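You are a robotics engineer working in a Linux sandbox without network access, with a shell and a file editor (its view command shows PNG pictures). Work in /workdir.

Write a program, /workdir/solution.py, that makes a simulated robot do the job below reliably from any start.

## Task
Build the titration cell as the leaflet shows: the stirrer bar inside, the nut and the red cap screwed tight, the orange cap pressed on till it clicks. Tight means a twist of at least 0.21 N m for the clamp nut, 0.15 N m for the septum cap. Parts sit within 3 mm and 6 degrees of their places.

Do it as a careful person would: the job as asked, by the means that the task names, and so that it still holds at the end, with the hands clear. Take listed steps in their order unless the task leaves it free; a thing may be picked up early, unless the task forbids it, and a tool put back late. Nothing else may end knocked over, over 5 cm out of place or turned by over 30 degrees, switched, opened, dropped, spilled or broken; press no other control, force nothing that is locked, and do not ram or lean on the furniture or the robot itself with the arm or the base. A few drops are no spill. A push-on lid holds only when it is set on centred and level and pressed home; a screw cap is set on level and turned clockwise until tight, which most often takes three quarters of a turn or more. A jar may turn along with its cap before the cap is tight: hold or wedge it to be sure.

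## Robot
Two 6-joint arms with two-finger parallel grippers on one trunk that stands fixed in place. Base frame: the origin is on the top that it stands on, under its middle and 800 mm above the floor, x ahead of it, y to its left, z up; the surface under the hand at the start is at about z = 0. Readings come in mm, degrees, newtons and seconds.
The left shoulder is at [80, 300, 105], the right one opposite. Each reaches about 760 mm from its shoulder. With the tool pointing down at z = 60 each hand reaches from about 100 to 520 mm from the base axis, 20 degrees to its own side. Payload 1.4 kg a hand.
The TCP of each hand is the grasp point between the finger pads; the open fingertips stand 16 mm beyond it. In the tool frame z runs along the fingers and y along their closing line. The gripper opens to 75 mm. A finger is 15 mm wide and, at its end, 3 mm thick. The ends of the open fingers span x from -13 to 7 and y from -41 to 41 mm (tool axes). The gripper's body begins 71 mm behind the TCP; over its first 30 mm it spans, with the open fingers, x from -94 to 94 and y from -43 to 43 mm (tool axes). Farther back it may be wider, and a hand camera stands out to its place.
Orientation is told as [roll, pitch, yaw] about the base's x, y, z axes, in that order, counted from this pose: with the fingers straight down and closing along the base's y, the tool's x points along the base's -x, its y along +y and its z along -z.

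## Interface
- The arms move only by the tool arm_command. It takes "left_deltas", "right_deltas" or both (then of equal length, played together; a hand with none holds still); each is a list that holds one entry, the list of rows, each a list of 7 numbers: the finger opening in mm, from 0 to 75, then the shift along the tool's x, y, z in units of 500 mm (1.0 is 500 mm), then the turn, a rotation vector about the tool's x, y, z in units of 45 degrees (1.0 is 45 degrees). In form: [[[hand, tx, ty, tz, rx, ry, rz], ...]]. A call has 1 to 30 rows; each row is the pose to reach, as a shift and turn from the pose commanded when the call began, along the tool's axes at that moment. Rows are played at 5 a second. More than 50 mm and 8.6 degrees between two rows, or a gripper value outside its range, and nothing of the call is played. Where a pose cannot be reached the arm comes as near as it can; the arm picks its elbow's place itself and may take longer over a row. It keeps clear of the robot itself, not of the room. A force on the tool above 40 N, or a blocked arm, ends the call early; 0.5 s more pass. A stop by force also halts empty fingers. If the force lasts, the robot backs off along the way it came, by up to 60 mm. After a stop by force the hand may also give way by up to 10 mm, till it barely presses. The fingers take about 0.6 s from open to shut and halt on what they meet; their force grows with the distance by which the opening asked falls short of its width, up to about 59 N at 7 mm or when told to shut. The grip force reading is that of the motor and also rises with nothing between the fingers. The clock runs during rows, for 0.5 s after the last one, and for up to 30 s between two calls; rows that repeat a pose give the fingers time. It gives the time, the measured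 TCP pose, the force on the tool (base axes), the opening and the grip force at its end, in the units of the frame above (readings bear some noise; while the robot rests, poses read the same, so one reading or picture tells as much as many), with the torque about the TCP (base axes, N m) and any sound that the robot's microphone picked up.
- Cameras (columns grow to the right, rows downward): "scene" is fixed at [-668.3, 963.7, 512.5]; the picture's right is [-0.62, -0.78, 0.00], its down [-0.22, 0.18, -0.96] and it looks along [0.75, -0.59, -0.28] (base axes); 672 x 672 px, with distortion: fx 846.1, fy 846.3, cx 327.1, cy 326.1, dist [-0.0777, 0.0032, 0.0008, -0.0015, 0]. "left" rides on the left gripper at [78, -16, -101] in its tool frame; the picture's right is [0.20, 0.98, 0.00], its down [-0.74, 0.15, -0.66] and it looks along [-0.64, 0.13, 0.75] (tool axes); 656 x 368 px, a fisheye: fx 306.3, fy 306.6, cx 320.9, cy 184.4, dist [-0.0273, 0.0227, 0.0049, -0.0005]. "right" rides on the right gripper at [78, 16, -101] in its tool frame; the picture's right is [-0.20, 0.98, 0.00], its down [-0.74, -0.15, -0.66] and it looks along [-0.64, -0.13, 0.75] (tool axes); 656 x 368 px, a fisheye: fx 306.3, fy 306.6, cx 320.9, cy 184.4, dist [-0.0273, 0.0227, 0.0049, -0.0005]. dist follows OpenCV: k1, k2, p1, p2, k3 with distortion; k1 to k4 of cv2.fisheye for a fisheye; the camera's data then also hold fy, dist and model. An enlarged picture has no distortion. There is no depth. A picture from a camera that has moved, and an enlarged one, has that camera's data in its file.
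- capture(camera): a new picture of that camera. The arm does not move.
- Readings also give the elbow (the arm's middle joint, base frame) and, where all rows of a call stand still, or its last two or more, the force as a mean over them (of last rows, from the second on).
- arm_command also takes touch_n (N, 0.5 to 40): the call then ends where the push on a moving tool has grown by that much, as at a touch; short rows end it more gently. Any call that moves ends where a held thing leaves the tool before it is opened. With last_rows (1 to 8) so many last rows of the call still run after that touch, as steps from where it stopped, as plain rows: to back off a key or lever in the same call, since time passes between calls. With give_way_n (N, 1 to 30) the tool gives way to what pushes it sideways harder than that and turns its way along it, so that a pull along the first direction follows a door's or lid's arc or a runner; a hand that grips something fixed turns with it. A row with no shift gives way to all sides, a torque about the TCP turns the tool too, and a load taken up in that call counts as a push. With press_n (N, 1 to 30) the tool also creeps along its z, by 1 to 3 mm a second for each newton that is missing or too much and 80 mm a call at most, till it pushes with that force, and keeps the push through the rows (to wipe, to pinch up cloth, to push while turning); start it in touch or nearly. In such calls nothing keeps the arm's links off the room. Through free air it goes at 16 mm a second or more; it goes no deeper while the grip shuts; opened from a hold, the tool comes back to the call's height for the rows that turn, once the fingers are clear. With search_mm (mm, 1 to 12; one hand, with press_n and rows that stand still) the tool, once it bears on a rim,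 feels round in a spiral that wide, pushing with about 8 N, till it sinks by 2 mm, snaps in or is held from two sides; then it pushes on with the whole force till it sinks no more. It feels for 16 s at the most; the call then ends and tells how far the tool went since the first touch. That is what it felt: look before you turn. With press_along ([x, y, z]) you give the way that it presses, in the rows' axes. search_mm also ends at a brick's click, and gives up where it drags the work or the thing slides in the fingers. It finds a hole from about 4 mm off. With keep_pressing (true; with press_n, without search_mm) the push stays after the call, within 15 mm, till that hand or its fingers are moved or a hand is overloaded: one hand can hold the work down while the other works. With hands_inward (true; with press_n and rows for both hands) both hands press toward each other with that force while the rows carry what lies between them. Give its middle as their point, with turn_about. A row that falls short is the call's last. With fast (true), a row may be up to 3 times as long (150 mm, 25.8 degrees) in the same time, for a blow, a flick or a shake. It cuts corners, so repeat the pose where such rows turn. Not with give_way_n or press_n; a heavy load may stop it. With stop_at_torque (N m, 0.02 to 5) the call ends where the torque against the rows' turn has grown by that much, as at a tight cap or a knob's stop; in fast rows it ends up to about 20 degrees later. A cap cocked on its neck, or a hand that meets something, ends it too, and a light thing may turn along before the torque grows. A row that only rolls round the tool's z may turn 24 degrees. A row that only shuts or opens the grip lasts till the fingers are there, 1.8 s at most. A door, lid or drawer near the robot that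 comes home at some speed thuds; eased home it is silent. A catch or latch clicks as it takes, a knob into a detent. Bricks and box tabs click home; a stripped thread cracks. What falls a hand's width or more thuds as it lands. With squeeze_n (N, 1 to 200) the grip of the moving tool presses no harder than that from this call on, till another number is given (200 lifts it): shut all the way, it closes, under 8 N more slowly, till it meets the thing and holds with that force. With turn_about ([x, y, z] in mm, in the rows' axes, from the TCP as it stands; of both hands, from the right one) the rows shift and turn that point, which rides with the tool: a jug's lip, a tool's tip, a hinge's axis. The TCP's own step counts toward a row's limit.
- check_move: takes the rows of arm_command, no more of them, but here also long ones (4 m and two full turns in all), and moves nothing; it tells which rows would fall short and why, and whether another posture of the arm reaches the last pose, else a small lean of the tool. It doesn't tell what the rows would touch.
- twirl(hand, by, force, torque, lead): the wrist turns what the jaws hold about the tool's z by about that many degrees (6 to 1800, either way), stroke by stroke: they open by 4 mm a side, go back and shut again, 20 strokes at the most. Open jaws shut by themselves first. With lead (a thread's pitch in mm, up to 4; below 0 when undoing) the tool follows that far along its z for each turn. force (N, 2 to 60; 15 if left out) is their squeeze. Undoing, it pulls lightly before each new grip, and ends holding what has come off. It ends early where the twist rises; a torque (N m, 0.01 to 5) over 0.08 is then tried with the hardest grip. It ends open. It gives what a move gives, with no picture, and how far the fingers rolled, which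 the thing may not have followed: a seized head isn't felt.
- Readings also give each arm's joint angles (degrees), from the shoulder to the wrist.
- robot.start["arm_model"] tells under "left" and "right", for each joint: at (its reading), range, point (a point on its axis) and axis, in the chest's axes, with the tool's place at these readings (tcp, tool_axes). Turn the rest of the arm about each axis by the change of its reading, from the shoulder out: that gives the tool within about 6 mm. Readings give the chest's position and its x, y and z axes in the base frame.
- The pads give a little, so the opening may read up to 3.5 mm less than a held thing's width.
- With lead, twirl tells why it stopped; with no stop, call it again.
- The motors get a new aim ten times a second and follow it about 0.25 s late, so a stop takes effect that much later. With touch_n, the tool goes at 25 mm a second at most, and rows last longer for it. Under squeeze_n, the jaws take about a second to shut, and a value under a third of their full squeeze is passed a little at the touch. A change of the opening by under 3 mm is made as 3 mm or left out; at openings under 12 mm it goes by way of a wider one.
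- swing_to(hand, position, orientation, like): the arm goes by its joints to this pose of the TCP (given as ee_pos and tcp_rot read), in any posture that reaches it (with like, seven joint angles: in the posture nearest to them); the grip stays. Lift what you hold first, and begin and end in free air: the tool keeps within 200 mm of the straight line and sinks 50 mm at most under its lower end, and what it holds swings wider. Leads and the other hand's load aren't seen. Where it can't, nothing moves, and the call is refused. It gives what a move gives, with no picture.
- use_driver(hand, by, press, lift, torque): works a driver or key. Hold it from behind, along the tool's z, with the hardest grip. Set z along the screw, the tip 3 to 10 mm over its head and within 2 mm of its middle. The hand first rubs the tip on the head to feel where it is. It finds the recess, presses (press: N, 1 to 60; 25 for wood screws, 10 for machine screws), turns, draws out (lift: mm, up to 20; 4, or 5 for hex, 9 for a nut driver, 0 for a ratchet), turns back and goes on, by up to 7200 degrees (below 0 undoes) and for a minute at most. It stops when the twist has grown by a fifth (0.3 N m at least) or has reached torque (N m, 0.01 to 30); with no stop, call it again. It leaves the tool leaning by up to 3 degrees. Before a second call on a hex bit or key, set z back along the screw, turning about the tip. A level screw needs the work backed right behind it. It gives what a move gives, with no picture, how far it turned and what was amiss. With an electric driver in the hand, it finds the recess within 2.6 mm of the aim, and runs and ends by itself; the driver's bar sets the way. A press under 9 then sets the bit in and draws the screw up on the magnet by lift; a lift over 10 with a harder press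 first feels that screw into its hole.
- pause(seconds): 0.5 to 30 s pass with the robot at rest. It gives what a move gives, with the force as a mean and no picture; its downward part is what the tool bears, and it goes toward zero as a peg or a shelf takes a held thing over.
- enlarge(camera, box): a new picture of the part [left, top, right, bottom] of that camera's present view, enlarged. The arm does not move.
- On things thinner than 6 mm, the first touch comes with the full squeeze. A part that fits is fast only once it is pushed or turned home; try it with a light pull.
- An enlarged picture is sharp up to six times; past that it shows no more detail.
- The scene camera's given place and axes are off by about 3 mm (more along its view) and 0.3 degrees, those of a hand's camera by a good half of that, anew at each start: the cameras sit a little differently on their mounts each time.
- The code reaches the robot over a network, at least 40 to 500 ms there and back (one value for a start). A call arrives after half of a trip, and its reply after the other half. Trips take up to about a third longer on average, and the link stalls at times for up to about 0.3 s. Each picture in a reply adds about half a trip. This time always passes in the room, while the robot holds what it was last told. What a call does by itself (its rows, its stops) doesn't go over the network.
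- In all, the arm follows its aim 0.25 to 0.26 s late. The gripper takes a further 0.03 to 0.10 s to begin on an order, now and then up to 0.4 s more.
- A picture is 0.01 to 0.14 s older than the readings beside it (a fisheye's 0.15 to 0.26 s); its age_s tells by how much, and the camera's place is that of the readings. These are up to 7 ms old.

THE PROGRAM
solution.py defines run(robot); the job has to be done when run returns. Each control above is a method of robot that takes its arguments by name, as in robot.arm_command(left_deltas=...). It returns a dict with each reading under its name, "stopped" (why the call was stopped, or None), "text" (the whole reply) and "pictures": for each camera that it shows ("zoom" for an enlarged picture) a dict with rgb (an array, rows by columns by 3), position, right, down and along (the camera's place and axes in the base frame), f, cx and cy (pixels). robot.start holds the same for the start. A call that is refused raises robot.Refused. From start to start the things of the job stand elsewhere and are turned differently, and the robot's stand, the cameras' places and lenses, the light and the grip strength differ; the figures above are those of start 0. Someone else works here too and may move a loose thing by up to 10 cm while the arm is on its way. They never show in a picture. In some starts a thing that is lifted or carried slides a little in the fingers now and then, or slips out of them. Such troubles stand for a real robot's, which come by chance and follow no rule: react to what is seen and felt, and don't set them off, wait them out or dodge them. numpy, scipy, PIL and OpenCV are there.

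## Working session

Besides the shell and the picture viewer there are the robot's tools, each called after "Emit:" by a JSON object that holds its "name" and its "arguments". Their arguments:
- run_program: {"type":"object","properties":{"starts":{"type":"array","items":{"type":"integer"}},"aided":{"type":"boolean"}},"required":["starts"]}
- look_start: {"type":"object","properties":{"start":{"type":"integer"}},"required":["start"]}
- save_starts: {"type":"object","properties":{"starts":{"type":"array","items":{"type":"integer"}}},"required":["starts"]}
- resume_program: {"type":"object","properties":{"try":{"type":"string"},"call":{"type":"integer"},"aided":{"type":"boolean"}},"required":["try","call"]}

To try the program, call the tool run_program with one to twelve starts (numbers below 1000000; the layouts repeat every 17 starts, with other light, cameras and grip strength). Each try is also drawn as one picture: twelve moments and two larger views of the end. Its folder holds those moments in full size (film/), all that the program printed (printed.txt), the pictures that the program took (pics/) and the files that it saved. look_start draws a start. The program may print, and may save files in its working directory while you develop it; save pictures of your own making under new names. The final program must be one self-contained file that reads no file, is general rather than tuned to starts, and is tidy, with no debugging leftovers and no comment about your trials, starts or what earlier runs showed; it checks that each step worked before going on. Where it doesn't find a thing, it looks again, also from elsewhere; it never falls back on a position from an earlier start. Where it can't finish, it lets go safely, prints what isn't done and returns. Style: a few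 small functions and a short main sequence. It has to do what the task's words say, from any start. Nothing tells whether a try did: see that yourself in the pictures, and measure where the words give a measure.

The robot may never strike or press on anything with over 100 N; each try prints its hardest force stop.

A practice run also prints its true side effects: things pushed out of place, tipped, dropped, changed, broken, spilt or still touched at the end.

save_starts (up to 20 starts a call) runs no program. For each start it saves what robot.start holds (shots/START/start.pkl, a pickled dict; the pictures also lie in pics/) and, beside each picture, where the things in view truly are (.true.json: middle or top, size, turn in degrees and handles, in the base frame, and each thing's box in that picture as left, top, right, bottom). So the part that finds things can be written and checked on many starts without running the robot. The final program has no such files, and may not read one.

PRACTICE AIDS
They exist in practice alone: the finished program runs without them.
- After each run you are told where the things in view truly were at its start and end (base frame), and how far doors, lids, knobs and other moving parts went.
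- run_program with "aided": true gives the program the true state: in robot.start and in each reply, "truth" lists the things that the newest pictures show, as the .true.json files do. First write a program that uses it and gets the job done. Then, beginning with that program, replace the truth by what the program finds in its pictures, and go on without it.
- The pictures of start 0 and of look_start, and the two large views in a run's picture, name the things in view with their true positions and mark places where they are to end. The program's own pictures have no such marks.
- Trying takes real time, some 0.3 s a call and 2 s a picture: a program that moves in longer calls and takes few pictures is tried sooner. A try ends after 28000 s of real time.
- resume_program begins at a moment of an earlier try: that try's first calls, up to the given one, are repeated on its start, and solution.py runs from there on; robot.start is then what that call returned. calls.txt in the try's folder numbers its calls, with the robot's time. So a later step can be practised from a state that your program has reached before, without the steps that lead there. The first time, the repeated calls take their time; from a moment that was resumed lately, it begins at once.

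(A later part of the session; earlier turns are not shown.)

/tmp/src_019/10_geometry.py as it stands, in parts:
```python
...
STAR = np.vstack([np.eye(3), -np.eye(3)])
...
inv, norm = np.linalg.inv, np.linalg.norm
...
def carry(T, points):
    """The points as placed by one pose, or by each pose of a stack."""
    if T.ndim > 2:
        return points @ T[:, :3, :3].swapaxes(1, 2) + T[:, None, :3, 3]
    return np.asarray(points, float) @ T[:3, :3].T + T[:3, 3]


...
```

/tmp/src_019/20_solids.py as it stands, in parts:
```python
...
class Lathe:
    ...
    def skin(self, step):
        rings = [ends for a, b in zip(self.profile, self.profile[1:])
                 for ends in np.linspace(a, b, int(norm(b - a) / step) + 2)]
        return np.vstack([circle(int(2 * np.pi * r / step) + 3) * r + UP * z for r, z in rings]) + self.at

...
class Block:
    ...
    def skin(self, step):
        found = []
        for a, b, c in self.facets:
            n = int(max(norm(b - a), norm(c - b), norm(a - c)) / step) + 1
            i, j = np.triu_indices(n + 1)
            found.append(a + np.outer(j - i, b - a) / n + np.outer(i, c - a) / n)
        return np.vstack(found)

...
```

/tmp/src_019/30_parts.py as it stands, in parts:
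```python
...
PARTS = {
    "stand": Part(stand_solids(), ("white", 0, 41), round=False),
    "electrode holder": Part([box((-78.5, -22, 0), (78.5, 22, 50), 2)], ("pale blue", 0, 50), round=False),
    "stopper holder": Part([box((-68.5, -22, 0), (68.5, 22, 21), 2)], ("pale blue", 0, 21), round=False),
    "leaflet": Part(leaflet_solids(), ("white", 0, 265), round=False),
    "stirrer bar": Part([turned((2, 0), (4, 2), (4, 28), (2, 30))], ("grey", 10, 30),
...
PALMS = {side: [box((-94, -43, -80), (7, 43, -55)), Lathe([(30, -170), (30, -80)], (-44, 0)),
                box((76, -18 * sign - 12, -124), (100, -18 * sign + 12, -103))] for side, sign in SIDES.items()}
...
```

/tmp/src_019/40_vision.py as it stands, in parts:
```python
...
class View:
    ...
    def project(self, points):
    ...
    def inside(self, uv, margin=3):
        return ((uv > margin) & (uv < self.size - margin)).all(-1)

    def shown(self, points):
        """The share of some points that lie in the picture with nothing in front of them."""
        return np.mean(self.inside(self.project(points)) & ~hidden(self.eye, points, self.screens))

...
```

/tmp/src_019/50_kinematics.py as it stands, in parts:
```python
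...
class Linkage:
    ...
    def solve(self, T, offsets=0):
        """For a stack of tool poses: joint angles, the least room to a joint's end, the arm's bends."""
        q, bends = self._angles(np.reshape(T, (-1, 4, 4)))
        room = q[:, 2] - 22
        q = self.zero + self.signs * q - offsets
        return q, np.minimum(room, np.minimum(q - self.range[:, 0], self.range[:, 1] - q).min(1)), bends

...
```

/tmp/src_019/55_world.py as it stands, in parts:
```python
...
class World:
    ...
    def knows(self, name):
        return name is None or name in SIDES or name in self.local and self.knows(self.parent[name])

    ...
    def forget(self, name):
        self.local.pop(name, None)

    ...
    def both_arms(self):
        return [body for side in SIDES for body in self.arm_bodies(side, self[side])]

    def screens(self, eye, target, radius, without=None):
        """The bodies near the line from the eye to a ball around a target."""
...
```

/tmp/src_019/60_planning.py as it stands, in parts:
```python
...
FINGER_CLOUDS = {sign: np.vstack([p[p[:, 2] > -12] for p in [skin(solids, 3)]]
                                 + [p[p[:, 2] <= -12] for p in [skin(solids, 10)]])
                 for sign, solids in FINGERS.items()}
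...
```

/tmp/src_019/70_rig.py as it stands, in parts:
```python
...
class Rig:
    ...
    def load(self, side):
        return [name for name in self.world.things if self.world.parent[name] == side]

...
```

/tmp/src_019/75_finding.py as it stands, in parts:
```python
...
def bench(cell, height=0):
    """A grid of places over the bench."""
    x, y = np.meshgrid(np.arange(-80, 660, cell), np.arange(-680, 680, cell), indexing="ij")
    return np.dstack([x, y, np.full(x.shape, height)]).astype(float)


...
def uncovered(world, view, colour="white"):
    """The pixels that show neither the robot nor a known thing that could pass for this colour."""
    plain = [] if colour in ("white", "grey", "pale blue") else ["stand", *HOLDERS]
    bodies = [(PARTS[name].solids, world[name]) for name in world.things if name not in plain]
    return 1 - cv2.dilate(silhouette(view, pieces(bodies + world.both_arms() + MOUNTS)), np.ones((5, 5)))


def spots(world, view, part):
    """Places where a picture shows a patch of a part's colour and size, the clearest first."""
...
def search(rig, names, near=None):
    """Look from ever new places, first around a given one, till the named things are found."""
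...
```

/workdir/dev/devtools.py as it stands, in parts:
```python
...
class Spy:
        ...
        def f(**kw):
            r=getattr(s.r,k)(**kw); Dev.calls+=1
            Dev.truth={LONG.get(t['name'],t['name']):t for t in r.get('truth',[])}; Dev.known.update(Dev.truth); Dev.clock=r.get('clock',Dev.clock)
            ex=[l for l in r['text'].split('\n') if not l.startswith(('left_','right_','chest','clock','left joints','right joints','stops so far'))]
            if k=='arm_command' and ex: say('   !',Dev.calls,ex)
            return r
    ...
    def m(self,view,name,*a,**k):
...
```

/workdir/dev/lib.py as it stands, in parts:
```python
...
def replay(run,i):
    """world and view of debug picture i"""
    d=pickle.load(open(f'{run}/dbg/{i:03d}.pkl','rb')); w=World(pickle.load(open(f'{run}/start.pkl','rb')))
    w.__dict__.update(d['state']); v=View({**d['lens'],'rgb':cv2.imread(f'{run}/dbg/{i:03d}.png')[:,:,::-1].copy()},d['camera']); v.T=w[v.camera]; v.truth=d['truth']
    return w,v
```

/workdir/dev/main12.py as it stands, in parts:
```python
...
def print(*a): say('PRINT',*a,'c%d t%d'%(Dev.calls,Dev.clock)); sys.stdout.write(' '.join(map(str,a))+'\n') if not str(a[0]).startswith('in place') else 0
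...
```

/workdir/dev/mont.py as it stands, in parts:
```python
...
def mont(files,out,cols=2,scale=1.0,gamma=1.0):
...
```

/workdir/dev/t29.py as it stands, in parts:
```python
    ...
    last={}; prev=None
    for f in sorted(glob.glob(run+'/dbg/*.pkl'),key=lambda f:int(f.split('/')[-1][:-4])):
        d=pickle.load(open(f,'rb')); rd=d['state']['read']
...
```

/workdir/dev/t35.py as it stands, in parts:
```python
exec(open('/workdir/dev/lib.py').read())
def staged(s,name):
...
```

View /workdir/runs/019_start140/film.png

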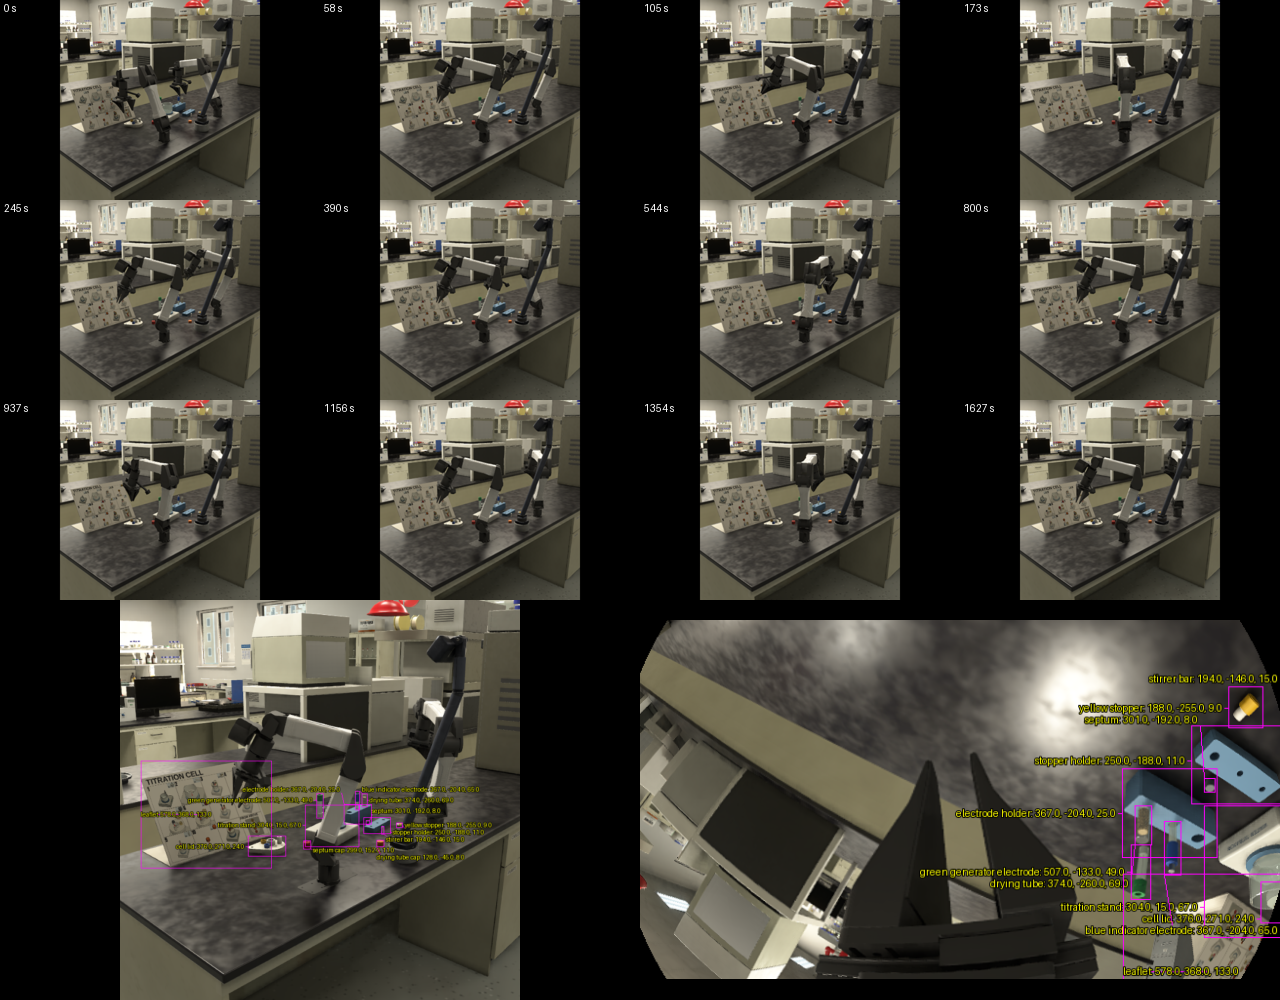

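```bash
cd /workdir && cat dev/mont.py; ls runs/019_start140/dbg | grep jpg | head -60 | tr '\n' ' '; cd runs/019_start140/dbg; python3 /workdir/dev/mont.py /tmp/a.png 3 0.7 0.8 024.jpg 025.png 027.jpg 030.jpg 038.jpg 128.jpg; python3 -c "
import cv2
for i in (24,25,26,27,30,38,128): print(i,cv2.imread('%03d.png'%i).shape)"
```

```text
import sys, cv2, numpy as np
def mont(files,out,cols=2,scale=1.0,gamma=1.0):
    ims=[cv2.imread(f) if isinstance(f,str) else f for f in files]
    h=max(i.shape[0] for i in ims); w=max(i.shape[1] for i in ims)
    ims=[cv2.copyMakeBorder(i,0,h-i.shape[0],0,w-i.shape[1],cv2.BORDER_CONSTANT) for i in ims]
    while len(ims)%cols: ims.append(np.zeros_like(ims[0]))
    m=np.vstack([np.hstack(ims[i:i+cols]) for i in range(0,len(ims),cols)])
    if scale!=1: m=cv2.resize(m,None,fx=scale,fy=scale,interpolation=cv2.INTER_AREA if scale<1 else cv2.INTER_CUBIC)
    if gamma!=1: m=(255*(m/255.)**gamma).astype(np.uint8)
    cv2.imwrite(out,m)
if __name__=='__main__':
    mont(sys.argv[5:],sys.argv[1],int(sys.argv[2]),float(sys.argv[3]),float(sys.argv[4]))
002.jpg 008.jpg 011.jpg 012.jpg 013.jpg 015.jpg 017.jpg 019.jpg 021.jpg 024.jpg 027.jpg 028.jpg 030.jpg 031.jpg 038.jpg 043.jpg 044.jpg 046.jpg 054.jpg 076.jpg 088.jpg 094.jpg 128.jpg 129.jpg 130.jpg 131.jpg 140.jpg 142.jpg 144.jpg 147.jpg 148.jpg 149.jpg 150.jpg 157.jpg 158.jpg 193.jpg 194.jpg 195.jpg 196.jpg 205.jpg 207.jpg 209.jpg 212.jpg 216.jpg 220.jpg 221.jpg 222.jpg 223.jpg 230.jpg 231.jpg 234.jpg 235.jpg 236.jpg 237.jpg 245.jpg 247.jpg 249.jpg 252.jpg 255.jpg 256.jpg 24 (368, 656, 3)
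25 (656, 656, 3)
26 (656, 656, 3)
27 (656, 656, 3)
30 (656, 656, 3)
38 (656, 656, 3)
128 (656, 656, 3)
```

View /tmp/a.png

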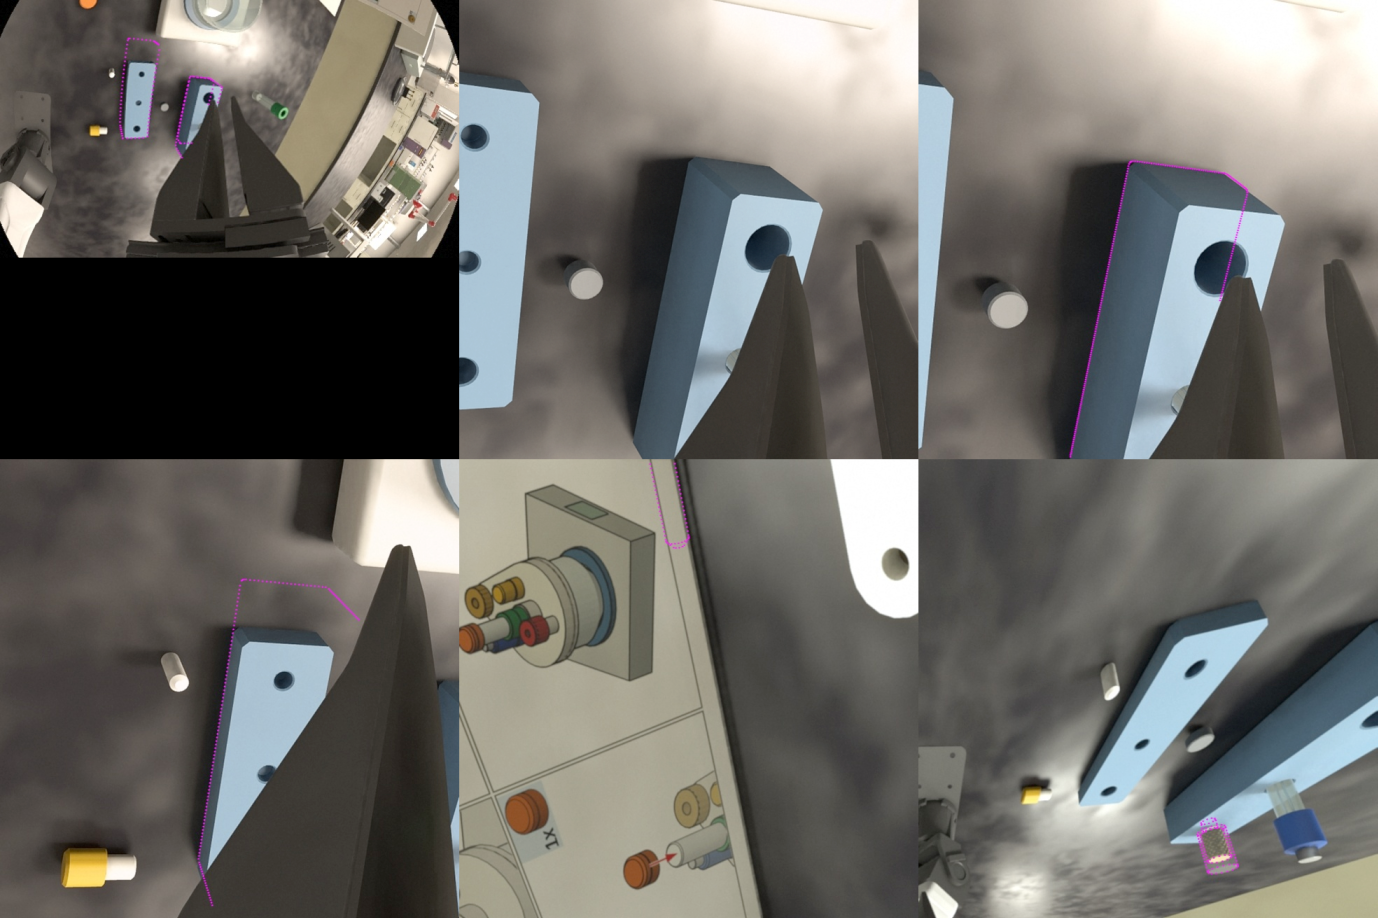

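```bash
cd /workdir && awk '/SURVEY/{print; exit} {print}' runs/019_start139/log.txt | grep -E '^  i|SURVEY' | cut -c1-420 | head -60; echo; awk '/== septum/{n++} n==1' runs/019_start139/log.txt | cut -c1-170 | head -60
```

```text
  i3 stand no [ 467. -207.   21.] 0.52 -0.33 0.97 up 1 true off 76
  i8 lid FOUND [ 172. -162.   26.] 0.76 0.63 1.00 up 1 true off 9
  i9 lid FOUND [ 172. -162.   26.] 0.79 0.78 1.00 up 1 true off 9
  i18 stand no [ 467. -207.   21.] 0.53 -0.28 0.97 up 1 true off 74
  i18 electrode holder no [ 434. -202.   25.] 0.52 -0.88 0.71 up 1 true off 183
  i22 electrode holder FOUND [ 372. -343.   25.] 0.74 0.76 0.98 up 1 true off 4
  i23 electrode holder FOUND [ 372. -343.   25.] 0.73 0.81 1.00 up 1 true off 4
  i22 stopper holder FOUND [ 215. -323.   10.] 0.88 0.93 0.91 up 1 true off 9
  i24 stopper holder FOUND [ 215. -323.   10.] 0.86 0.93 1.00 up 1 true off 9
  i30 stand FOUND [ 452. -104.   21.] 0.77 0.68 0.98 up 1 true off 9
  i38 stand FOUND [ 437. -133.   21.] 0.79 0.75 0.94 up 1 true off 8
  i39 stand no [ 437. -133.   21.] 0.60 0.01 0.95 up 1 true off 23
  i44 stand FOUND [ 393. -118.   21.] 0.68 0.32 0.90 up 1 true off 9
  i45 stand no [ 393. -118.   21.] 0.46 -0.58 0.98 up 1 true off 10
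  i50 stand no [437. -30.  21.] 0.48 -0.46 0.73 up 1 true off 60
  i54 stand FOUND [452. -74.  21.] 0.67 0.29 1.00 up 1 true off 9
  i55 stand FOUND [452. -74.  21.] 0.75 0.61 1.00 up 1 true off 8
  i57 stirrer bar no [132. 264.  21.] 0.51 -0.36 1.00 up 1 true off 691
  i64 red cap FOUND [312.  29.  10.] 0.76 0.91 1.00 up 1 true off 17
  i65 orange cap FOUND [252. 221.   8.] 0.84 0.95 1.00 up 1 true off 15
  i66 green electrode FOUND [349.  37.  85.] 0.68 0.93 1.00 up 1 true off 18
  i69 clamp nut FOUND [-18. 148.  11.] 0.76 0.75 1.00 up 1 true off 16
  i74 stirrer bar no [524.  44.  21.] 0.51 -0.35 1.00 up 0 true off 577
  i84 stirrer bar no [388.  18.  21.] 0.53 -0.29 1.00 up -0 true off 507
  i85 stirrer bar no [534.  48.  21.] 0.48 -0.46 1.00 up 0 true off 597
  i92 drying tube no [631. -68.  70.] 0.45 -0.20 1.00 up 0 true off 454
  i95 stirrer bar no [598. -62.  21.] 0.48 -0.49 1.00 up -0 true off 550
  i105 stirrer bar no [406. 258.  21.] 0.53 -0.26 1.00 up 0 true off 715
  i112 blue electrode FOUND [ 359. -365.   99.] 0.69 0.71 0.68 up 1 true off 8
  i113 drying tube FOUND [ 353. -431.   70.] 0.65 0.46 0.94 up 1 true off 9
  i114 stirrer bar FOUND [ 180. -422.   21.] 0.82 0.89 1.00 up 1 true off 9
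  i119 yellow stopper FOUND [ 270. -256.   23.] 0.83 0.96 1.00 up 1 true off 8
  i126 septum no [ 174. -288.   11.] - true off 21
  i145 septum no [ 12. 652.  11.] 0.46 -0.56 1.00 up -0 true off 982
  i152 septum no [396. 426.  11.] 0.48 -0.50 1.00 up -0 true off 781
  i172 septum no [338.  82.  11.] 0.50 -0.42 1.00 up 1 true off 415
  i173 septum no [384.  -6.  11.] 0.49 -0.42 1.00 up 0 true off 372
  i193 septum no [334.  84.  11.] 0.47 -0.53 1.00 up 1 true off 412
  i209 septum FOUND [ 174. -302.   11.] 0.74 0.57 1.00 up 1 true off 7
SURVEY 345 calls 209 pics 803s  sta:8 ele:9 sto:9 BAD:leaflet[25. 31. -0.]/0 BAD:stirrer bar[9. 1. 0.]/0 lid:6 BAD:clamp nut[-16.  -2.  -0.]/0 sep:6 BAD:red cap[-15.  -9.   0.]/0 yel:8 blu:8 BAD:green electrode[-14. -12.  -0.]/0 BAD:drying tube[ 9.  5. -0.]/0 BAD:orange cap[-11.  -9.   0.]/0

== septum c774
plan right lean 22 stop None air 12
  p283 l stand 0.66 [ -0.3  -4.8 -11.1   0.7   0.5  -0. ] chi 9 est-true [ 0.6  8.7 -0.8] 0
  p284 r septum 0.84 [-0.2 -3.8 -1.2 -0.6  0.3 -0. ] chi 2 est-true [ 4.3  3.7 -0.4] 0
   ! 781 ["right hand out of reach, approached as far as the arm can: row 2 (row 2: the arm would meet the robot's body; short by 10.0 mm and 0.0 degrees)"]
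  p285 r septum 0.86 [ 0.4 -0.2 -0.7 -0.4  0.2 -0. ] chi 1 est-true [ 4.   1.2 -0.4] 0
   ! 783 ["right hand out of reach, approached as far as the arm can: row 1 (row 1: the arm would meet the robot's body; short by 8.0 mm and 0.0 degrees)"]
  p286 r septum 0.86 [ 0.2 -0.3 -0.4 -0.4  0.2 -0. ] chi 1 est-true [ 4.1  1.2 -0.4] 0
   ! 785 ["right hand out of reach, approached as far as the arm can: row 1 (row 1: the arm would meet the robot's body; short by 8.0 mm and 0.0 degrees)"]
PRINT the fingers missed the septum c786 t1626
  p287 r stand 0.69 [ 0.1  4.  -2.1  0.2  0.1  0.2] chi 4 est-true [ 0.7  8.5 -0.8] 0
inspect stand True c792
  p288 r electrode holder 0.76 [-3.6  3.1  2.8 -0.1  0.1 -0.1] chi 5 est-true [9.3 3.7 0. ] 0
inspect electrode holder True c794
  p289 l stopper holder 0.77 [-1.8  3.8  7.8 -1.   0.5  0.1] chi 16 est-true [ 7.  -1.  -0.5] 0
inspect stopper holder True c798
  i305 septum FOUND [ 170. -320.   11.] 0.72 0.48 1.00 up 1 true off 5
refound septum [ 171.4 -315.5    0. ] [0. 0. 1.] {'name': 'septum', 'centre': [170.0, -309.0, 8.0], 'size': [15.0, 15.0, 16.0], 'yaw': 16.0, 'tilt': 0, 'foot_top_z': [0.0
```

```bash
cd /workdir && awk '/== orange/{n++} n>=1' runs/019_start151/log.txt | grep -v -E 'holder|stand|   F' | cut -c1-190 | head -75
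```

```text
== orange cap c1009
plan left lean 46 stop None air 12
  p270 l orange cap 0.84 [ 1.5  0.1  1.9  0.1  0.2 -0. ] chi 5 est-true [-11.6   2.9   0. ] 0
  p271 l orange cap 0.87 [ 0.3  0.3  0.1 -0.   0.1 -0. ] chi 1 est-true [-10.4   2.6   0.1] 0
  p272 l orange cap 0.88 [-0.1 -0.5  0.5 -0.1  0.1  0. ] chi 2 est-true [-10.4   2.6   0.1] 0
  p273 l orange cap 0.86 [ 0.8 -0.5  0.4 -0.   0.  -0. ] chi 1 est-true [-10.3   2.9  -0.1] 0
held [10.   0.  18.3] [-0.7  0.  -0.7] 24.0
hands ['left']
  p275 l drying tube 0.56 [ 1.5  2.2 -3.6  0.2 -0.3 -0.2] chi 10 est-true [-12.6  -0.6  -1.1] 0
  p275 l orange cap 0.87 [ 0.3 -0.5 -0.1 -0.  -0.   0. ] chi 0 est-true [-11.9  -0.9   5.3] 1
  p276 l drying tube 0.51 [-0.4  0.7  1.   0.1  0.1 -0.1] chi 2 est-true [-12.7   0.   -1.1] 0
  p276 l drying tube 0.59 [-0.8  1.6 -6.5  2.   0.7 -0. ] chi 4 est-true [-12.7   0.   -1.1] 0
  p276 l orange cap 0.87 [ 0.2 -0.5 -0.1  0.  -0.   0. ] chi 0 est-true [-11.8  -1.2   7.6] 0
  p277 l drying tube 0.56 [-0.7 -0.1 -0.6 -0.3  0.4  0. ] chi 3 est-true [-12.9  -0.9  -5.4] 1
  p277 l orange cap 0.87 [ 0.2 -0.4 -0.1 -0.   0.   0. ] chi 0 est-true [-12.7  -0.7   6. ] 2
  align c1057 off seat [-0.7  1.5 12.6] tilt 0.4 lag [ 0.7 -1.8 -1.6  0.1 -0.4  0.1] F [0.2, -0.1, 1.5] [0.0, -0.01, 0.03] q4 54 g 24.0
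  lower c1059 off seat [-0.7  2.6 12.4] tilt 0.4 lag [ 0.7 -2.9 -3.7  0.1 -0.4  0.1] F [-1.2, 2.5, -1.6] [-0.05, -0.05, 0.05] q4 54 g 24.0
  p278 l drying tube 0.50 [-0.4  1.2  0.2 -0.1  0.1  0. ] chi 2 est-true [-12.4  -1.7  -5.9] 3
  p278 l drying tube 0.55 [-1.1  2.9  2.3  2.1  1.2 -0.1] chi 2 est-true [-12.4  -1.7  -5.9] 3
  p278 l orange cap 0.88 [ 0.1 -0.3 -0.1 -0.1 -0.   0. ] chi 0 est-true [-12.2  -0.5   5.9] 2
  seen c1060 off seat [-0.6  2.  12.6] tilt 0.4 lag [ 0.7 -2.9 -3.7  0.1 -0.4  0.1] F [-1.2, 2.5, -1.6] [-0.05, -0.05, 0.05] q4 54 g 24.0
  pressed 5 c1062 off seat [-0.3  0.9 12.5] tilt 0.4 lag [ 0.5 -1.9 -3.7  0.3 -0.3  0.3] F [1.5, -3.5, 2.4] [0.03, -0.02, -0.04] q4 54 g 24.0
  lower c1064 off seat [-0.6  1.7 12. ] tilt 0.4 lag [ 0.8 -2.6 -3.7  0.3 -0.3  0.4] F [-0.2, 2.5, -1.3] [-0.07, -0.04, 0.03] q4 53 g 24.0
  p279 l drying tube 0.55 [-0.8  0.8  0.1 -0.2 -0.   0.1] chi 2 est-true [-12.5  -1.1  -6.2] 2
  p279 l drying tube 0.60 [-0.9  1.5  2.3  1.3  0.3 -0. ] chi 1 est-true [-12.5  -1.1  -6.2] 2
  p279 l orange cap 0.87 [ 0.2 -0.3 -0.1 -0.1 -0.1  0. ] chi 0 est-true [-12.3  -0.8   5.3] 2
  seen c1065 off seat [-0.1  1.3 12.1] tilt 0.4 lag [ 0.8 -2.6 -3.7  0.3 -0.3  0.4] F [-0.2, 2.5, -1.3] [-0.07, -0.04, 0.03] q4 53 g 24.0
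  pressed 10 c1067 off seat [ 0.1 -0.7 11.7] tilt 0.5 lag [ 0.6 -0.6 -3.4  0.3 -0.4  0.3] F [0.2, 0.2, 1.4] [-0.03, -0.04, -0.04] q4 53 g 24.0
  lower c1069 off seat [ 0.1  1.1 11.8] tilt 0.4 lag [ 0.6 -2.3 -3.8  0.3 -0.3  0.2] F [-0.7, 2.0, -0.7] [-0.03, -0.01, 0.03] q4 53 g 24.0
  p280 l drying tube 0.57 [-0.2  0.8  0.1 -0.2 -0.1 -0. ] chi 1 est-true [-13.   -0.8  -6.4] 2
  p280 l orange cap 0.87 [ 0.1 -0.3 -0.1 -0.2 -0.   0. ] chi 0 est-true [-12.1  -1.    4.9] 2
  seen c1070 off seat [ 0.2  0.7 11.9] tilt 0.5 lag [ 0.6 -2.3 -3.8  0.3 -0.3  0.2] F [-0.7, 2.0, -0.7] [-0.03, -0.01, 0.03] q4 53 g 24.0
  pressed 15 c1072 off seat [ 0.7 -1.2 11.6] tilt 0.5 lag [ 0.1 -0.4 -3.6  0.4 -0.2  0.4] F [-0.9, 0.8, 0.4] [-0.07, -0.04, -0.02] q4 53 g 24.0
  lower c1074 off seat [-0.   1.5 11.9] tilt 0.4 lag [ 0.9 -3.  -3.7  0.3 -0.3  0.4] F [-1.1, 2.4, -1.3] [-0.1, -0.03, -0.01] q4 53 g 24.0
  p281 l drying tube 0.55 [-0.2  0.8  0.  -0.  -0.  -0. ] chi 1 est-true [-13.   -0.4  -6.5] 2
  p281 l orange cap 0.87 [ 0.1 -0.3 -0.  -0.2 -0.1  0. ] chi 0 est-true [-12.3  -0.2   4.9] 1
  seen c1075 off seat [ 0.1  1.1 12.1] tilt 0.6 lag [ 0.9 -3.  -3.7  0.3 -0.3  0.4] F [-1.1, 2.4, -1.3] [-0.1, -0.03, -0.01] q4 53 g 24.0
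   ! 1076 ['heard: snap']
  pressed 20 c1077 off seat [ 0.6 -0.8 10.2] tilt 0.4 lag [ 0.4 -1.  -2.   0.2 -0.3  0.3] F [-0.8, 1.0, -1.9] [-0.07, -0.05, 0.0] q4 53 g 24.0
  lower c1079 off seat [ 0.7 -0.9  9.9] tilt 0.6 lag [ 0.3 -0.9 -2.9  0.3 -0.2  0.3] F [-1.2, 2.5, -0.9] [-0.08, -0.03, 0.02] q4 53 g 24.0
  p282 l drying tube 0.58 [ 0.  -0.4 -0.1  0.1  0.2 -0. ] chi 1 est-true [-14.1   1.   -6.6] 1
  p282 l orange cap 0.86 [ 0.2 -0.5 -0.  -1.1 -0.4  0.1] chi 1 est-true [-12.6  -0.2   4.7] 1
  push_home True c1080 off seat [ 0.7 -0.8  9.9] tilt 1.8 lag [ 0.3 -0.9 -2.9  0.3 -0.2  0.3] F [-1.2, 2.5, -0.9] [-0.08, -0.03, 0.02] q4 53 g 24.0
let go orange cap drying tube c1082
  p283 l drying tube 0.57 [ 0.8 -0.6 -0.3  0.1 -0.2  0.1] chi 1 est-true [-13.1   0.8  -6.6] 0
  p283 l orange cap 0.83 [ 0.2 -1.2 -0.   0.  -0.7  0.1] chi 1 est-true [-11.5  -0.1   4.8] 0
PRINT the orange cap does not sit in its place c1083 t1897
  p287 l orange cap 0.78 [-0.4 -2.1  5.4 -1.1 -0.9 -0. ] chi 5 est-true [-12.    0.2  -5.2] 0
inspect orange cap True c1100
== orange cap c1100
plan left lean 52 stop None air 12
  p289 l orange cap 0.79 [ 0.   0.6  4.5 -0.5 -0.3  0.1] chi 8 est-true [-12.3  -0.   -1.1] 0
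  p290 l orange cap 0.85 [-0.6  0.7  0.4 -0.  -0.1  0. ] chi 1 est-true [-12.   -0.    1.1] 0
  p291 l orange cap 0.87 [-0.6  0.4  0.3 -0.  -0.1  0. ] chi 1 est-true [-12.1   0.2   1.3] 0
  p292 l orange cap 0.79 [-0.  -0.   0.2 -0.2  0.4  0. ] chi 0 est-true [-12.4   0.    0.3] 1
held [10.  -0.  16.9] [-0.8  0.  -0.6] 24.0
hands ['left']
  p294 l drying tube 0.44 [-0.3 -1.6 -1.4 -0.3  0.1  0.1] chi 2 est-true [-12.8   2.7 -15.1] 2
  p294 l drying tube 0.39 [ 1.7 -4.7 -2.1  1.9  1.1 -0.1] chi 3 est-true [-12.8   2.7 -15.1] 2
  p294 l orange cap 0.82 [-0.1  0.1  0.  -0.4  0.1 -0.1] chi 0 est-true [-10.8   1.3   1.8] 2
  p295 l drying tube 0.52 [-0.4  0.2  0.3 -0.2  0.1  0. ] chi 0 est-true [-13.    0.2 -10.6] 1
  p295 l drying tube 0.48 [ 0.3 -1.3 11.5 -0.2  0.5  0.1] chi 10 est-true [-13.    0.2 -10.6] 1
  p295 l orange cap 0.84 [-0.1  0.2  0.  -0.1  0.1 -0.1] chi 0 est-true [-12.7   0.8   2.4] 2
  p296 l drying tube 0.43 [-1.   1.   0.4  0.2  0.  -0.4] chi 5 est-true [-13.1   0.3 -10.6] 1
  p296 l drying tube 0.59 [-0.2 -0.9  3.2  0.7  0.4  0. ] chi 1 est-true [-13.1   0.3 -10.6] 1
  p296 l orange cap 0.85 [-0.1  0.1  0.  -0.1  0.  -0. ] chi 0 est-true [-13.4   0.4   1.2] 1
  align c1138 off seat [ 0.7 -0.4 11.3] tilt 0.1 lag [-0.6  0.1  0.4 -0.2 -0.  -0. ] F [0.1, -0.6, 0.3] [0.01, -0.05, 0.01] q4 44 g 24.0
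  lower c1142 off seat [ 1.5 -1.8  2.9] tilt 1.0 lag [-1.4  1.3 -3.1  0.9  0.3 -0.1] F [-0.7, 3.0, -0.9] [-0.05, -0.03, 0.03] q4 40 g 24.0
  p297 l drying tube 0.56 [ 0.7 -0.1 -0.8 -0.1 -0.3 -0.1] chi 2 est-true [-14.    1.2  -3.4] 3
  p297 l orange cap 0.83 [-0.3  0.6  0.   2.2  0.8 -0.1] chi 2 est-true [-12.5   1.1  -0.2] 3
  push_home True c1143 off seat [ 1.1 -1.8  3.6] tilt 1.3 lag [-1.4  1.3 -3.1  0.9  0.3 -0.1] F [-0.7, 3.0, -0.9] [-0.05, -0.03, 0.03] q4 40 g 24.0
let go orange cap drying tube c1145
  p298 l drying tube 0.62 [-0.1  0.9  1.1  0.3 -0.3 -0. ] chi 3 est-true [-12.5   0.6  -4.3] 0
  p298 l orange cap 0.79 [-1.4  2.3 -0.2 -2.8 -2.  -0.1] chi 6 est-true [-10.5  -2.2   1.4] 0
PRINT the orange cap does not sit in its place c1146 t2002
```

```bash
cd /workdir && awk '/== clamp/{n++} /== septum/{exit} n>=1' runs/019_start145/log.txt | grep -E 'turn|range|tighten|!|regrip|let go|truth' | cut -c1-150 | tail -22; cat > /tmp/q.py <<'E'
exec(open('/workdir/dev/lib.py').read())
run='/workdir/runs/019_start139'
for i in (284,285,286):
    w,v=replay(run,i); side='right'
    for nm,T in (('read',w.read[side]),('true',w[side])):
        out=[]
        for k,cl in enumerate([skin([s],4) for s in PALMS[side]]+[FINGER_CLOUDS[1]+[0,13,0],FINGER_CLOUDS[-1]-[0,13,0]]):
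            p=carry(T,cl); r=norm(p[:,:2]-(60,-300),axis=1); d=np.hypot(np.maximum(r-48,0),np.maximum(p[:,2]-150,0)); j=d.argmin(); out.append('%.0f(r%.0f z%.0f)'%(d[j],r[j],p[j,2]))
        print(i,nm,T[:3,3].round(),'z',T[:3,2].round(2),out)
    print(w.links[side].solve(w.read[side])[0], w.links[side].solve(w.read[side])[2].round().tolist())
E
python3 /tmp/q.py; grep -n -E '^(779|78[0-6]|107[3-6])' runs/019_start139/calls.txt | cut -c1-260
```

```text
  turn -0.7 did -0.7 tw 0.10 True [-0.5, 0.1, -0.2] 53.3
  turn -2.0 did -2.5 tw 0.08 True [-0.8, -1.8, -0.3] 53.2
  turn -2.0 did -1.5 tw 0.16 True [-1.3, -0.6, -0.2] 53.4
  tighten False c649 off seat [-0.1  0.4 -0.2] tilt 0.3 lag [ 0.2  0.3 -0.3 -0.6  0.5 -1.6] F [-1.3, -0.6, -0.2] [0.05, -0.04, 0.16] q4 54 g 26.2
  regrip c656 off seat [-0.2  0.5 -0.2] tilt 0.2 lag [ 0.9 -0.4  0.7  0.  -0.3 -0.1] F [-0.4, -0.1, 0.1] [0.0, 0.06, -0.02] q4 66 g 27.2
   ! 657 ['stopped in row 17 (right hand): the held thing left the tool; the commanded pose is now the measured one']
  turn -120.0 did -75.8 tw -0.04 False [2.2, -0.6, 1.0] 20.2
  regrip c666 off seat [-0.2  0.3 -0.3] tilt 0.2 lag [ 1.3  0.2  0.1  0.  -0.2 -0.2] F [0.5, 0.3, 0.4] [0.1, 0.06, 0.06] q4 53 g 26.6
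  turn -2.0 did -0.2 tw 0.25 True [0.9, 0.3, 0.5] 52.8
  turn -0.7 did -0.5 tw 0.28 True [1.2, -0.6, -0.3] 53.0
  turn -0.7 did -0.5 tw 0.30 True [-0.1, 0.3, 0.0] 53.3
  turn -0.7 did -0.7 tw 0.33 True [-0.7, 0.5, -0.5] 52.7
  turn -0.7 did -0.7 tw 0.31 True [-0.2, -1.3, 0.0] 53.2
  turn -0.7 did -0.7 tw 0.37 True [0.1, -0.9, 0.0] 53.0
  turn -0.7 did -0.6 tw 0.38 True [-0.3, -1.1, 0.4] 53.2
  turn -0.7 did -0.6 tw 0.35 True [0.6, -0.2, -0.4] 53.0
  turn -0.7 did -0.4 tw 0.37 True [1.2, -0.6, 0.0] 52.6
  turn -0.7 did -0.9 tw 0.38 True [0.9, -1.4, 0.8] 53.0
  turn -0.7 did -0.3 tw 0.40 True [-0.4, -1.0, 0.4] 53.2
  tighten True c677 off seat [-0.2  0.3 -0.3] tilt 0.2 lag [ 1.3  0.2  0.4  0.2 -0.2 -3.1] F [-0.4, -1.0, 0.4] [-0.01, 0.0, 0.4] q4 53 g 26.7
let go clamp nut lid c679
truth {'name': 'clamp nut', 'centre': [396.0, -150.0, 135.0], 'size': [28.0, 28.0, 17.0], 'yaw': -43.0, 'tilt': 0, 'foot_top_z': [126.0, 143.0]} [ 0.4
284 read [ 168. -309.   62.] z [ 0.3  -0.22 -0.93] ['12(r60 z135)', '38(r84 z162)', '12(r60 z129)', '43(r91 z124)', '17(r65 z126)']
284 true [ 171. -304.   64.] z [ 0.32 -0.19 -0.93] ['14(r62 z136)', '40(r86 z163)', '11(r59 z131)', '44(r92 z127)', '19(r67 z127)']
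[[  4.5  -49.29 147.    65.24 104.24  34.3 ]] [[[80.0, -299.0, 105.0], [-119.0, -314.0, 277.0], [131.0, -295.0, 304.0], [152.0, -293.0, 233.0]]]
285 read [ 167. -309.   55.] z [ 0.3  -0.22 -0.93] ['12(r60 z128)', '36(r82 z162)', '11(r59 z123)', '42(r90 z117)', '16(r64 z119)']
285 true [ 171. -303.   58.] z [ 0.32 -0.18 -0.93] ['14(r62 z129)', '38(r84 z164)', '11(r59 z125)', '44(r92 z120)', '19(r67 z120)']
[[  4.52 -49.37 148.6   63.97 104.24  34.18]] [[[80.0, -299.0, 105.0], [-120.0, -314.0, 277.0], [131.0, -295.0, 297.0], [152.0, -293.0, 226.0]]]
286 read [ 167. -309.   55.] z [ 0.3  -0.22 -0.93] ['12(r60 z128)', '36(r82 z162)', '12(r60 z122)', '42(r90 z117)', '16(r64 z119)']
286 true [ 171. -303.   58.] z [ 0.32 -0.18 -0.93] ['14(r62 z129)', '38(r84 z164)', '11(r59 z125)', '44(r92 z120)', '19(r67 z120)']
[[  4.66 -49.29 148.6   63.97 104.36  34.34]] [[[80.0, -298.0, 105.0], [-119.0, -315.0, 277.0], [131.0, -294.0, 297.0], [152.0, -293.0, 226.0]]]
779:779 1621.7 s arm_command
780:780 1621.7 s enlarge
781:781 1623.0 s arm_command
782:782 1623.1 s enlarge
783:783 1624.0 s arm_command
784:784 1624.1 s enlarge
785:785 1625.0 s arm_command
786:786 1626.8 s arm_command
1073:1073 2401.7 s arm_command
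1074:1074 2405.0 s arm_command
1075:1075 2406.4 s arm_command
1076:1076 2408.4 s arm_command
```

```bash
cd /workdir && cat > /tmp/q.py <<'E'
exec(open('/workdir/dev/lib.py').read())
run='/workdir/runs/019_start139'; name='septum'; part=PARTS[name]; true=np.array([174,-307,11.]); ims=[]
for i in range(100,210):
    d=pickle.load(open(f'{run}/dbg/{i:03d}.pkl','rb'))
    if d['lens'].get('model')!='fisheye' or name not in d['truth']: continue
    w,v=replay(run,i); uv=v.project(true); dist=norm(true-v.eye)
    if dist>520 or not v.inside(uv): continue
    s=spots(w,v,part); k=[j for j in range(len(s)) if norm(s[j]-true)<20]; free=uncovered(w,v,'grey')
    print(i,'d%.0f'%dist,uv.round(),'rank',k,len(s),'free',free[int(uv[1]),int(uv[0])])
    M=np.array([[3,0,110-3*uv[0]],[0,3,110-3*uv[1]]]); im=v.rgb[:,:,::-1].copy(); im[free==0]=im[free==0]*[.7,.7,1]+[0,0,0]; im=cv2.warpAffine(im,M,(220,220),flags=cv2.INTER_CUBIC); cv2.putText(im,str(i),(3,14),0,.5,(0,255,255),1); ims.append(im)
mont(ims[:18],'/tmp/a.png',6,1,.8)
E
python3 /tmp/q.py
```

```text
111 d342 [71. 43.] rank [6, 15] 102 free 1
118 d433 [122. 221.] rank [28] 98 free 1
123 d481 [181. 285.] rank [2, 52] 96 free 0
127 d354 [595.  35.] rank [12, 32] 98 free 1
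131 d398 [546. 156.] rank [8] 98 free 1
147 d352 [548.  77.] rank [10] 42 free 1
183 d360 [422.  86.] rank [] 46 free 1
```

View /tmp/a.png

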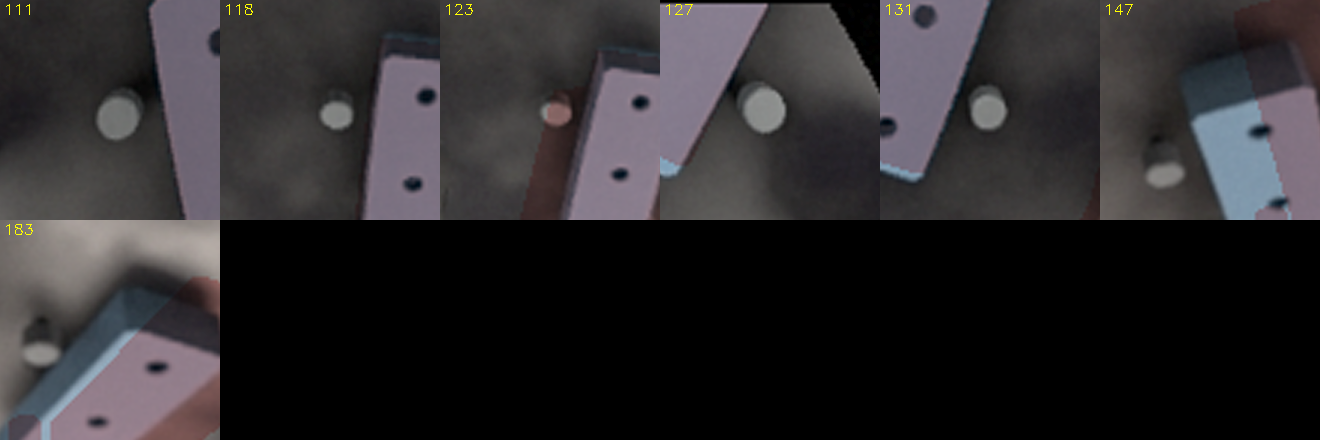

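```bash
cd /workdir && cat > dev/b1.py <<'E'
"""collect survey pictures: /tmp/bench.pkl = [(run,i,fisheye?,call)], with start truth per run"""
exec(open('/workdir/dev/lib.py').read())
import re
out=[]
for run in sorted(glob.glob('/workdir/runs/01[3789]_*'))+sorted(glob.glob('/workdir/runs/02*')):
    log=open(run+'/log.txt').read(); m=re.search(r'SURVEY (\d+) calls (\d+) pics',log); n=int(m.group(2)) if m else len(glob.glob(run+'/dbg/*.pkl')); truth={}; items=[]
    for i in range(1,n+1):
        d=pickle.load(open(f'{run}/dbg/{i:03d}.pkl','rb')); truth.update(d['truth']); items.append((i,d['lens'].get('model')=='fisheye'))
    try: w,v=replay(run,n); w['stand'] if w.knows('stand') else 0; ok=w.P.shape
    except Exception as e: ok=repr(e)
    print(run[-12:],n,sum(f for _,f in items),len(truth),ok); out.append((run,items,truth))
pickle.dump(out,open('/tmp/bench.pkl','wb'))
ims=[cv2.imread('%s/dbg/%03d.png'%(r,[i for i,f in it if f][11])) for r,it,t in out]; mont(ims,'/tmp/a.png',5,.42)
E
python3 dev/b1.py
```

```text
013_start102 12 12 14 (134, 134)
013_start103 12 12 14 (134, 134)
013_start104 12 12 14 (134, 134)
013_start105 12 12 14 (134, 134)
013_start106 12 12 14 (134, 134)
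013_start107 12 12 14 (134, 134)
013_start109 12 12 14 (134, 134)
013_start110 12 12 14 (134, 134)
013_start111 12 12 14 (134, 134)
013_start112 12 12 14 (134, 134)
013_start113 12 12 14 (134, 134)
013_start116 12 12 14 (134, 134)
017_start121 76 23 14 (134, 134)
017_start123 198 39 14 (134, 134)
018_start123 156 31 14 (134, 134)
018_start125 109 24 14 (134, 134)
018_start131 102 22 14 (134, 134)
019_start139 209 67 14 (134, 134)
019_start140 128 36 14 (134, 134)
019_start145 81 24 14 (134, 134)
019_start151 89 23 14 (134, 134)
```

View /tmp/a.png

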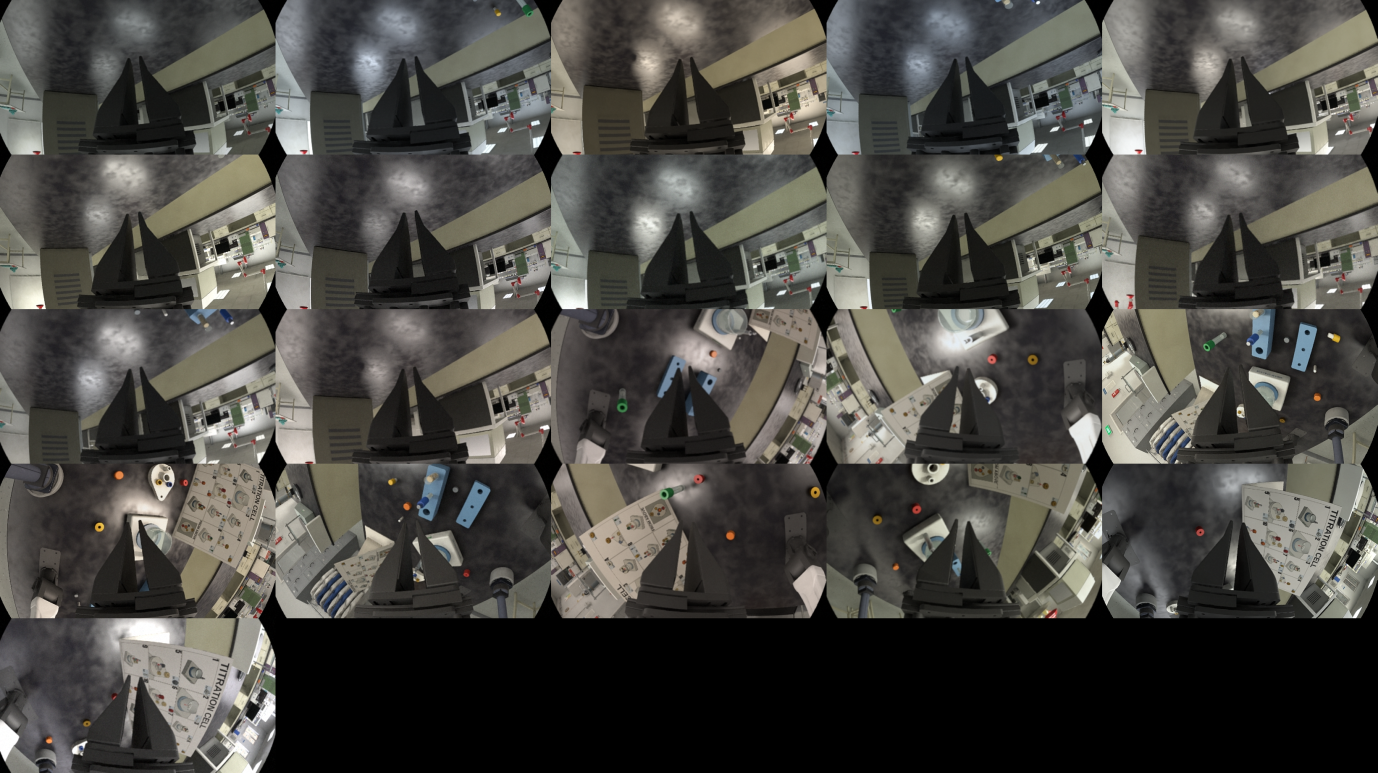

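```bash
cd /workdir && cat > dev/b2.py <<'E'
"""cases for spot ranking of grey parts"""
exec(open('/workdir/dev/lib.py').read())
B=pickle.load(open('/tmp/bench.pkl','rb')); cases=[]
for run,items,truth in B:
    if '013_' in run: continue
    for i,f in items:
        if not f: continue
        w,v=replay(run,i)
        if not w.knows('leaflet'): continue
        for name in ('septum','stirrer bar'):
            if name not in v.truth: continue
            p=PARTS[name]; true=np.array([*truth[name]['centre'][:2],p.mark[2]]); w.forget(name)
            v.screens=w.screens(v.eye,true,10)+w.both_arms()
            if norm(true-v.eye)<520 and v.shown(true+STAR*6)>.8: cases.append((run,i,name,true))
pickle.dump(cases,open('/tmp/cases.pkl','wb')); print(len(cases))
E
python3 dev/b2.py; cat > /tmp/q.py <<'E'
exec(open('/workdir/dev/lib.py').read())
cases=pickle.load(open('/tmp/cases.pkl','rb')); _t=tint
def mk(win,off,span,g0,gs):
    def t(view,colour):
        if colour!='grey': return _t(view,colour)
        hue,sat,value=cv2.split(cv2.cvtColor(np.float32(view.smooth/view.cast/255),cv2.COLOR_RGB2HSV))
        around=cv2.medianBlur(np.uint8(np.clip(value*255,0,255)),win)/255
        s=np.clip((abs(np.log((value+.05)/(around+.05)))-off)/span,0,1)
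        if gs:
            L=np.log(value+.05); g=np.hypot(cv2.Sobel(L,-1,1,0,scale=1/8),cv2.Sobel(L,-1,0,1,scale=1/8)); s=s*np.clip((cv2.dilate(g,np.ones((7,7)))-g0)/gs,0,1)
        return np.float32(s*np.clip((.3-sat)/.1,0,1))
    return t
V={'old':_t,'span.6':mk(35,.04,.6,0,0),'w21':mk(21,.04,.6,0,0),'crisp':mk(35,.04,.25,.04,.06),'crisp21':mk(21,.04,.4,.04,.06),'crisp21b':mk(21,.04,.4,.06,.08)}
R={k:[] for k in V}
for run,i,name,true in cases:
    w,v=replay(run,i); w.forget(name)
    for k,t in V.items():
        tint=t; s=spots(w,v,PARTS[name]); r=[j for j in range(len(s)) if norm(s[j]-true)<22]; R[k].append(r[0] if r else 99)
for name in ('septum','stirrer bar'):
  for k in V:
    r=np.array([x for x,c in zip(R[k],cases) if c[2]==name]); print(name,k,len(r),'top1 %.2f top3 %.2f top8 %.2f none %.2f'%((r<1).mean(),(r<3).mean(),(r<8).mean(),(r==99).mean()))
E
time python3 /tmp/q.py
```

```text
74
septum old 38 top1 0.13 top3 0.39 top8 0.55 none 0.05
septum span.6 38 top1 0.39 top3 0.76 top8 0.84 none 0.08
septum w21 38 top1 0.55 top3 0.82 top8 0.89 none 0.11
septum crisp 38 top1 0.39 top3 0.58 top8 0.74 none 0.08
septum crisp21 38 top1 0.53 top3 0.76 top8 0.89 none 0.11
septum crisp21b 38 top1 0.50 top3 0.79 top8 0.89 none 0.11
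stirrer bar old 36 top1 0.28 top3 0.42 top8 0.61 none 0.11
stirrer bar span.6 36 top1 0.33 top3 0.75 top8 0.83 none 0.11
stirrer bar w21 36 top1 0.42 top3 0.78 top8 0.83 none 0.08
stirrer bar crisp 36 top1 0.25 top3 0.50 top8 0.75 none 0.08
stirrer bar crisp21 36 top1 0.39 top3 0.75 top8 0.83 none 0.11
stirrer bar crisp21b 36 top1 0.42 top3 0.75 top8 0.83 none 0.11
real	0m46.666s
user	0m43.246s
sys	0m4.324s
```

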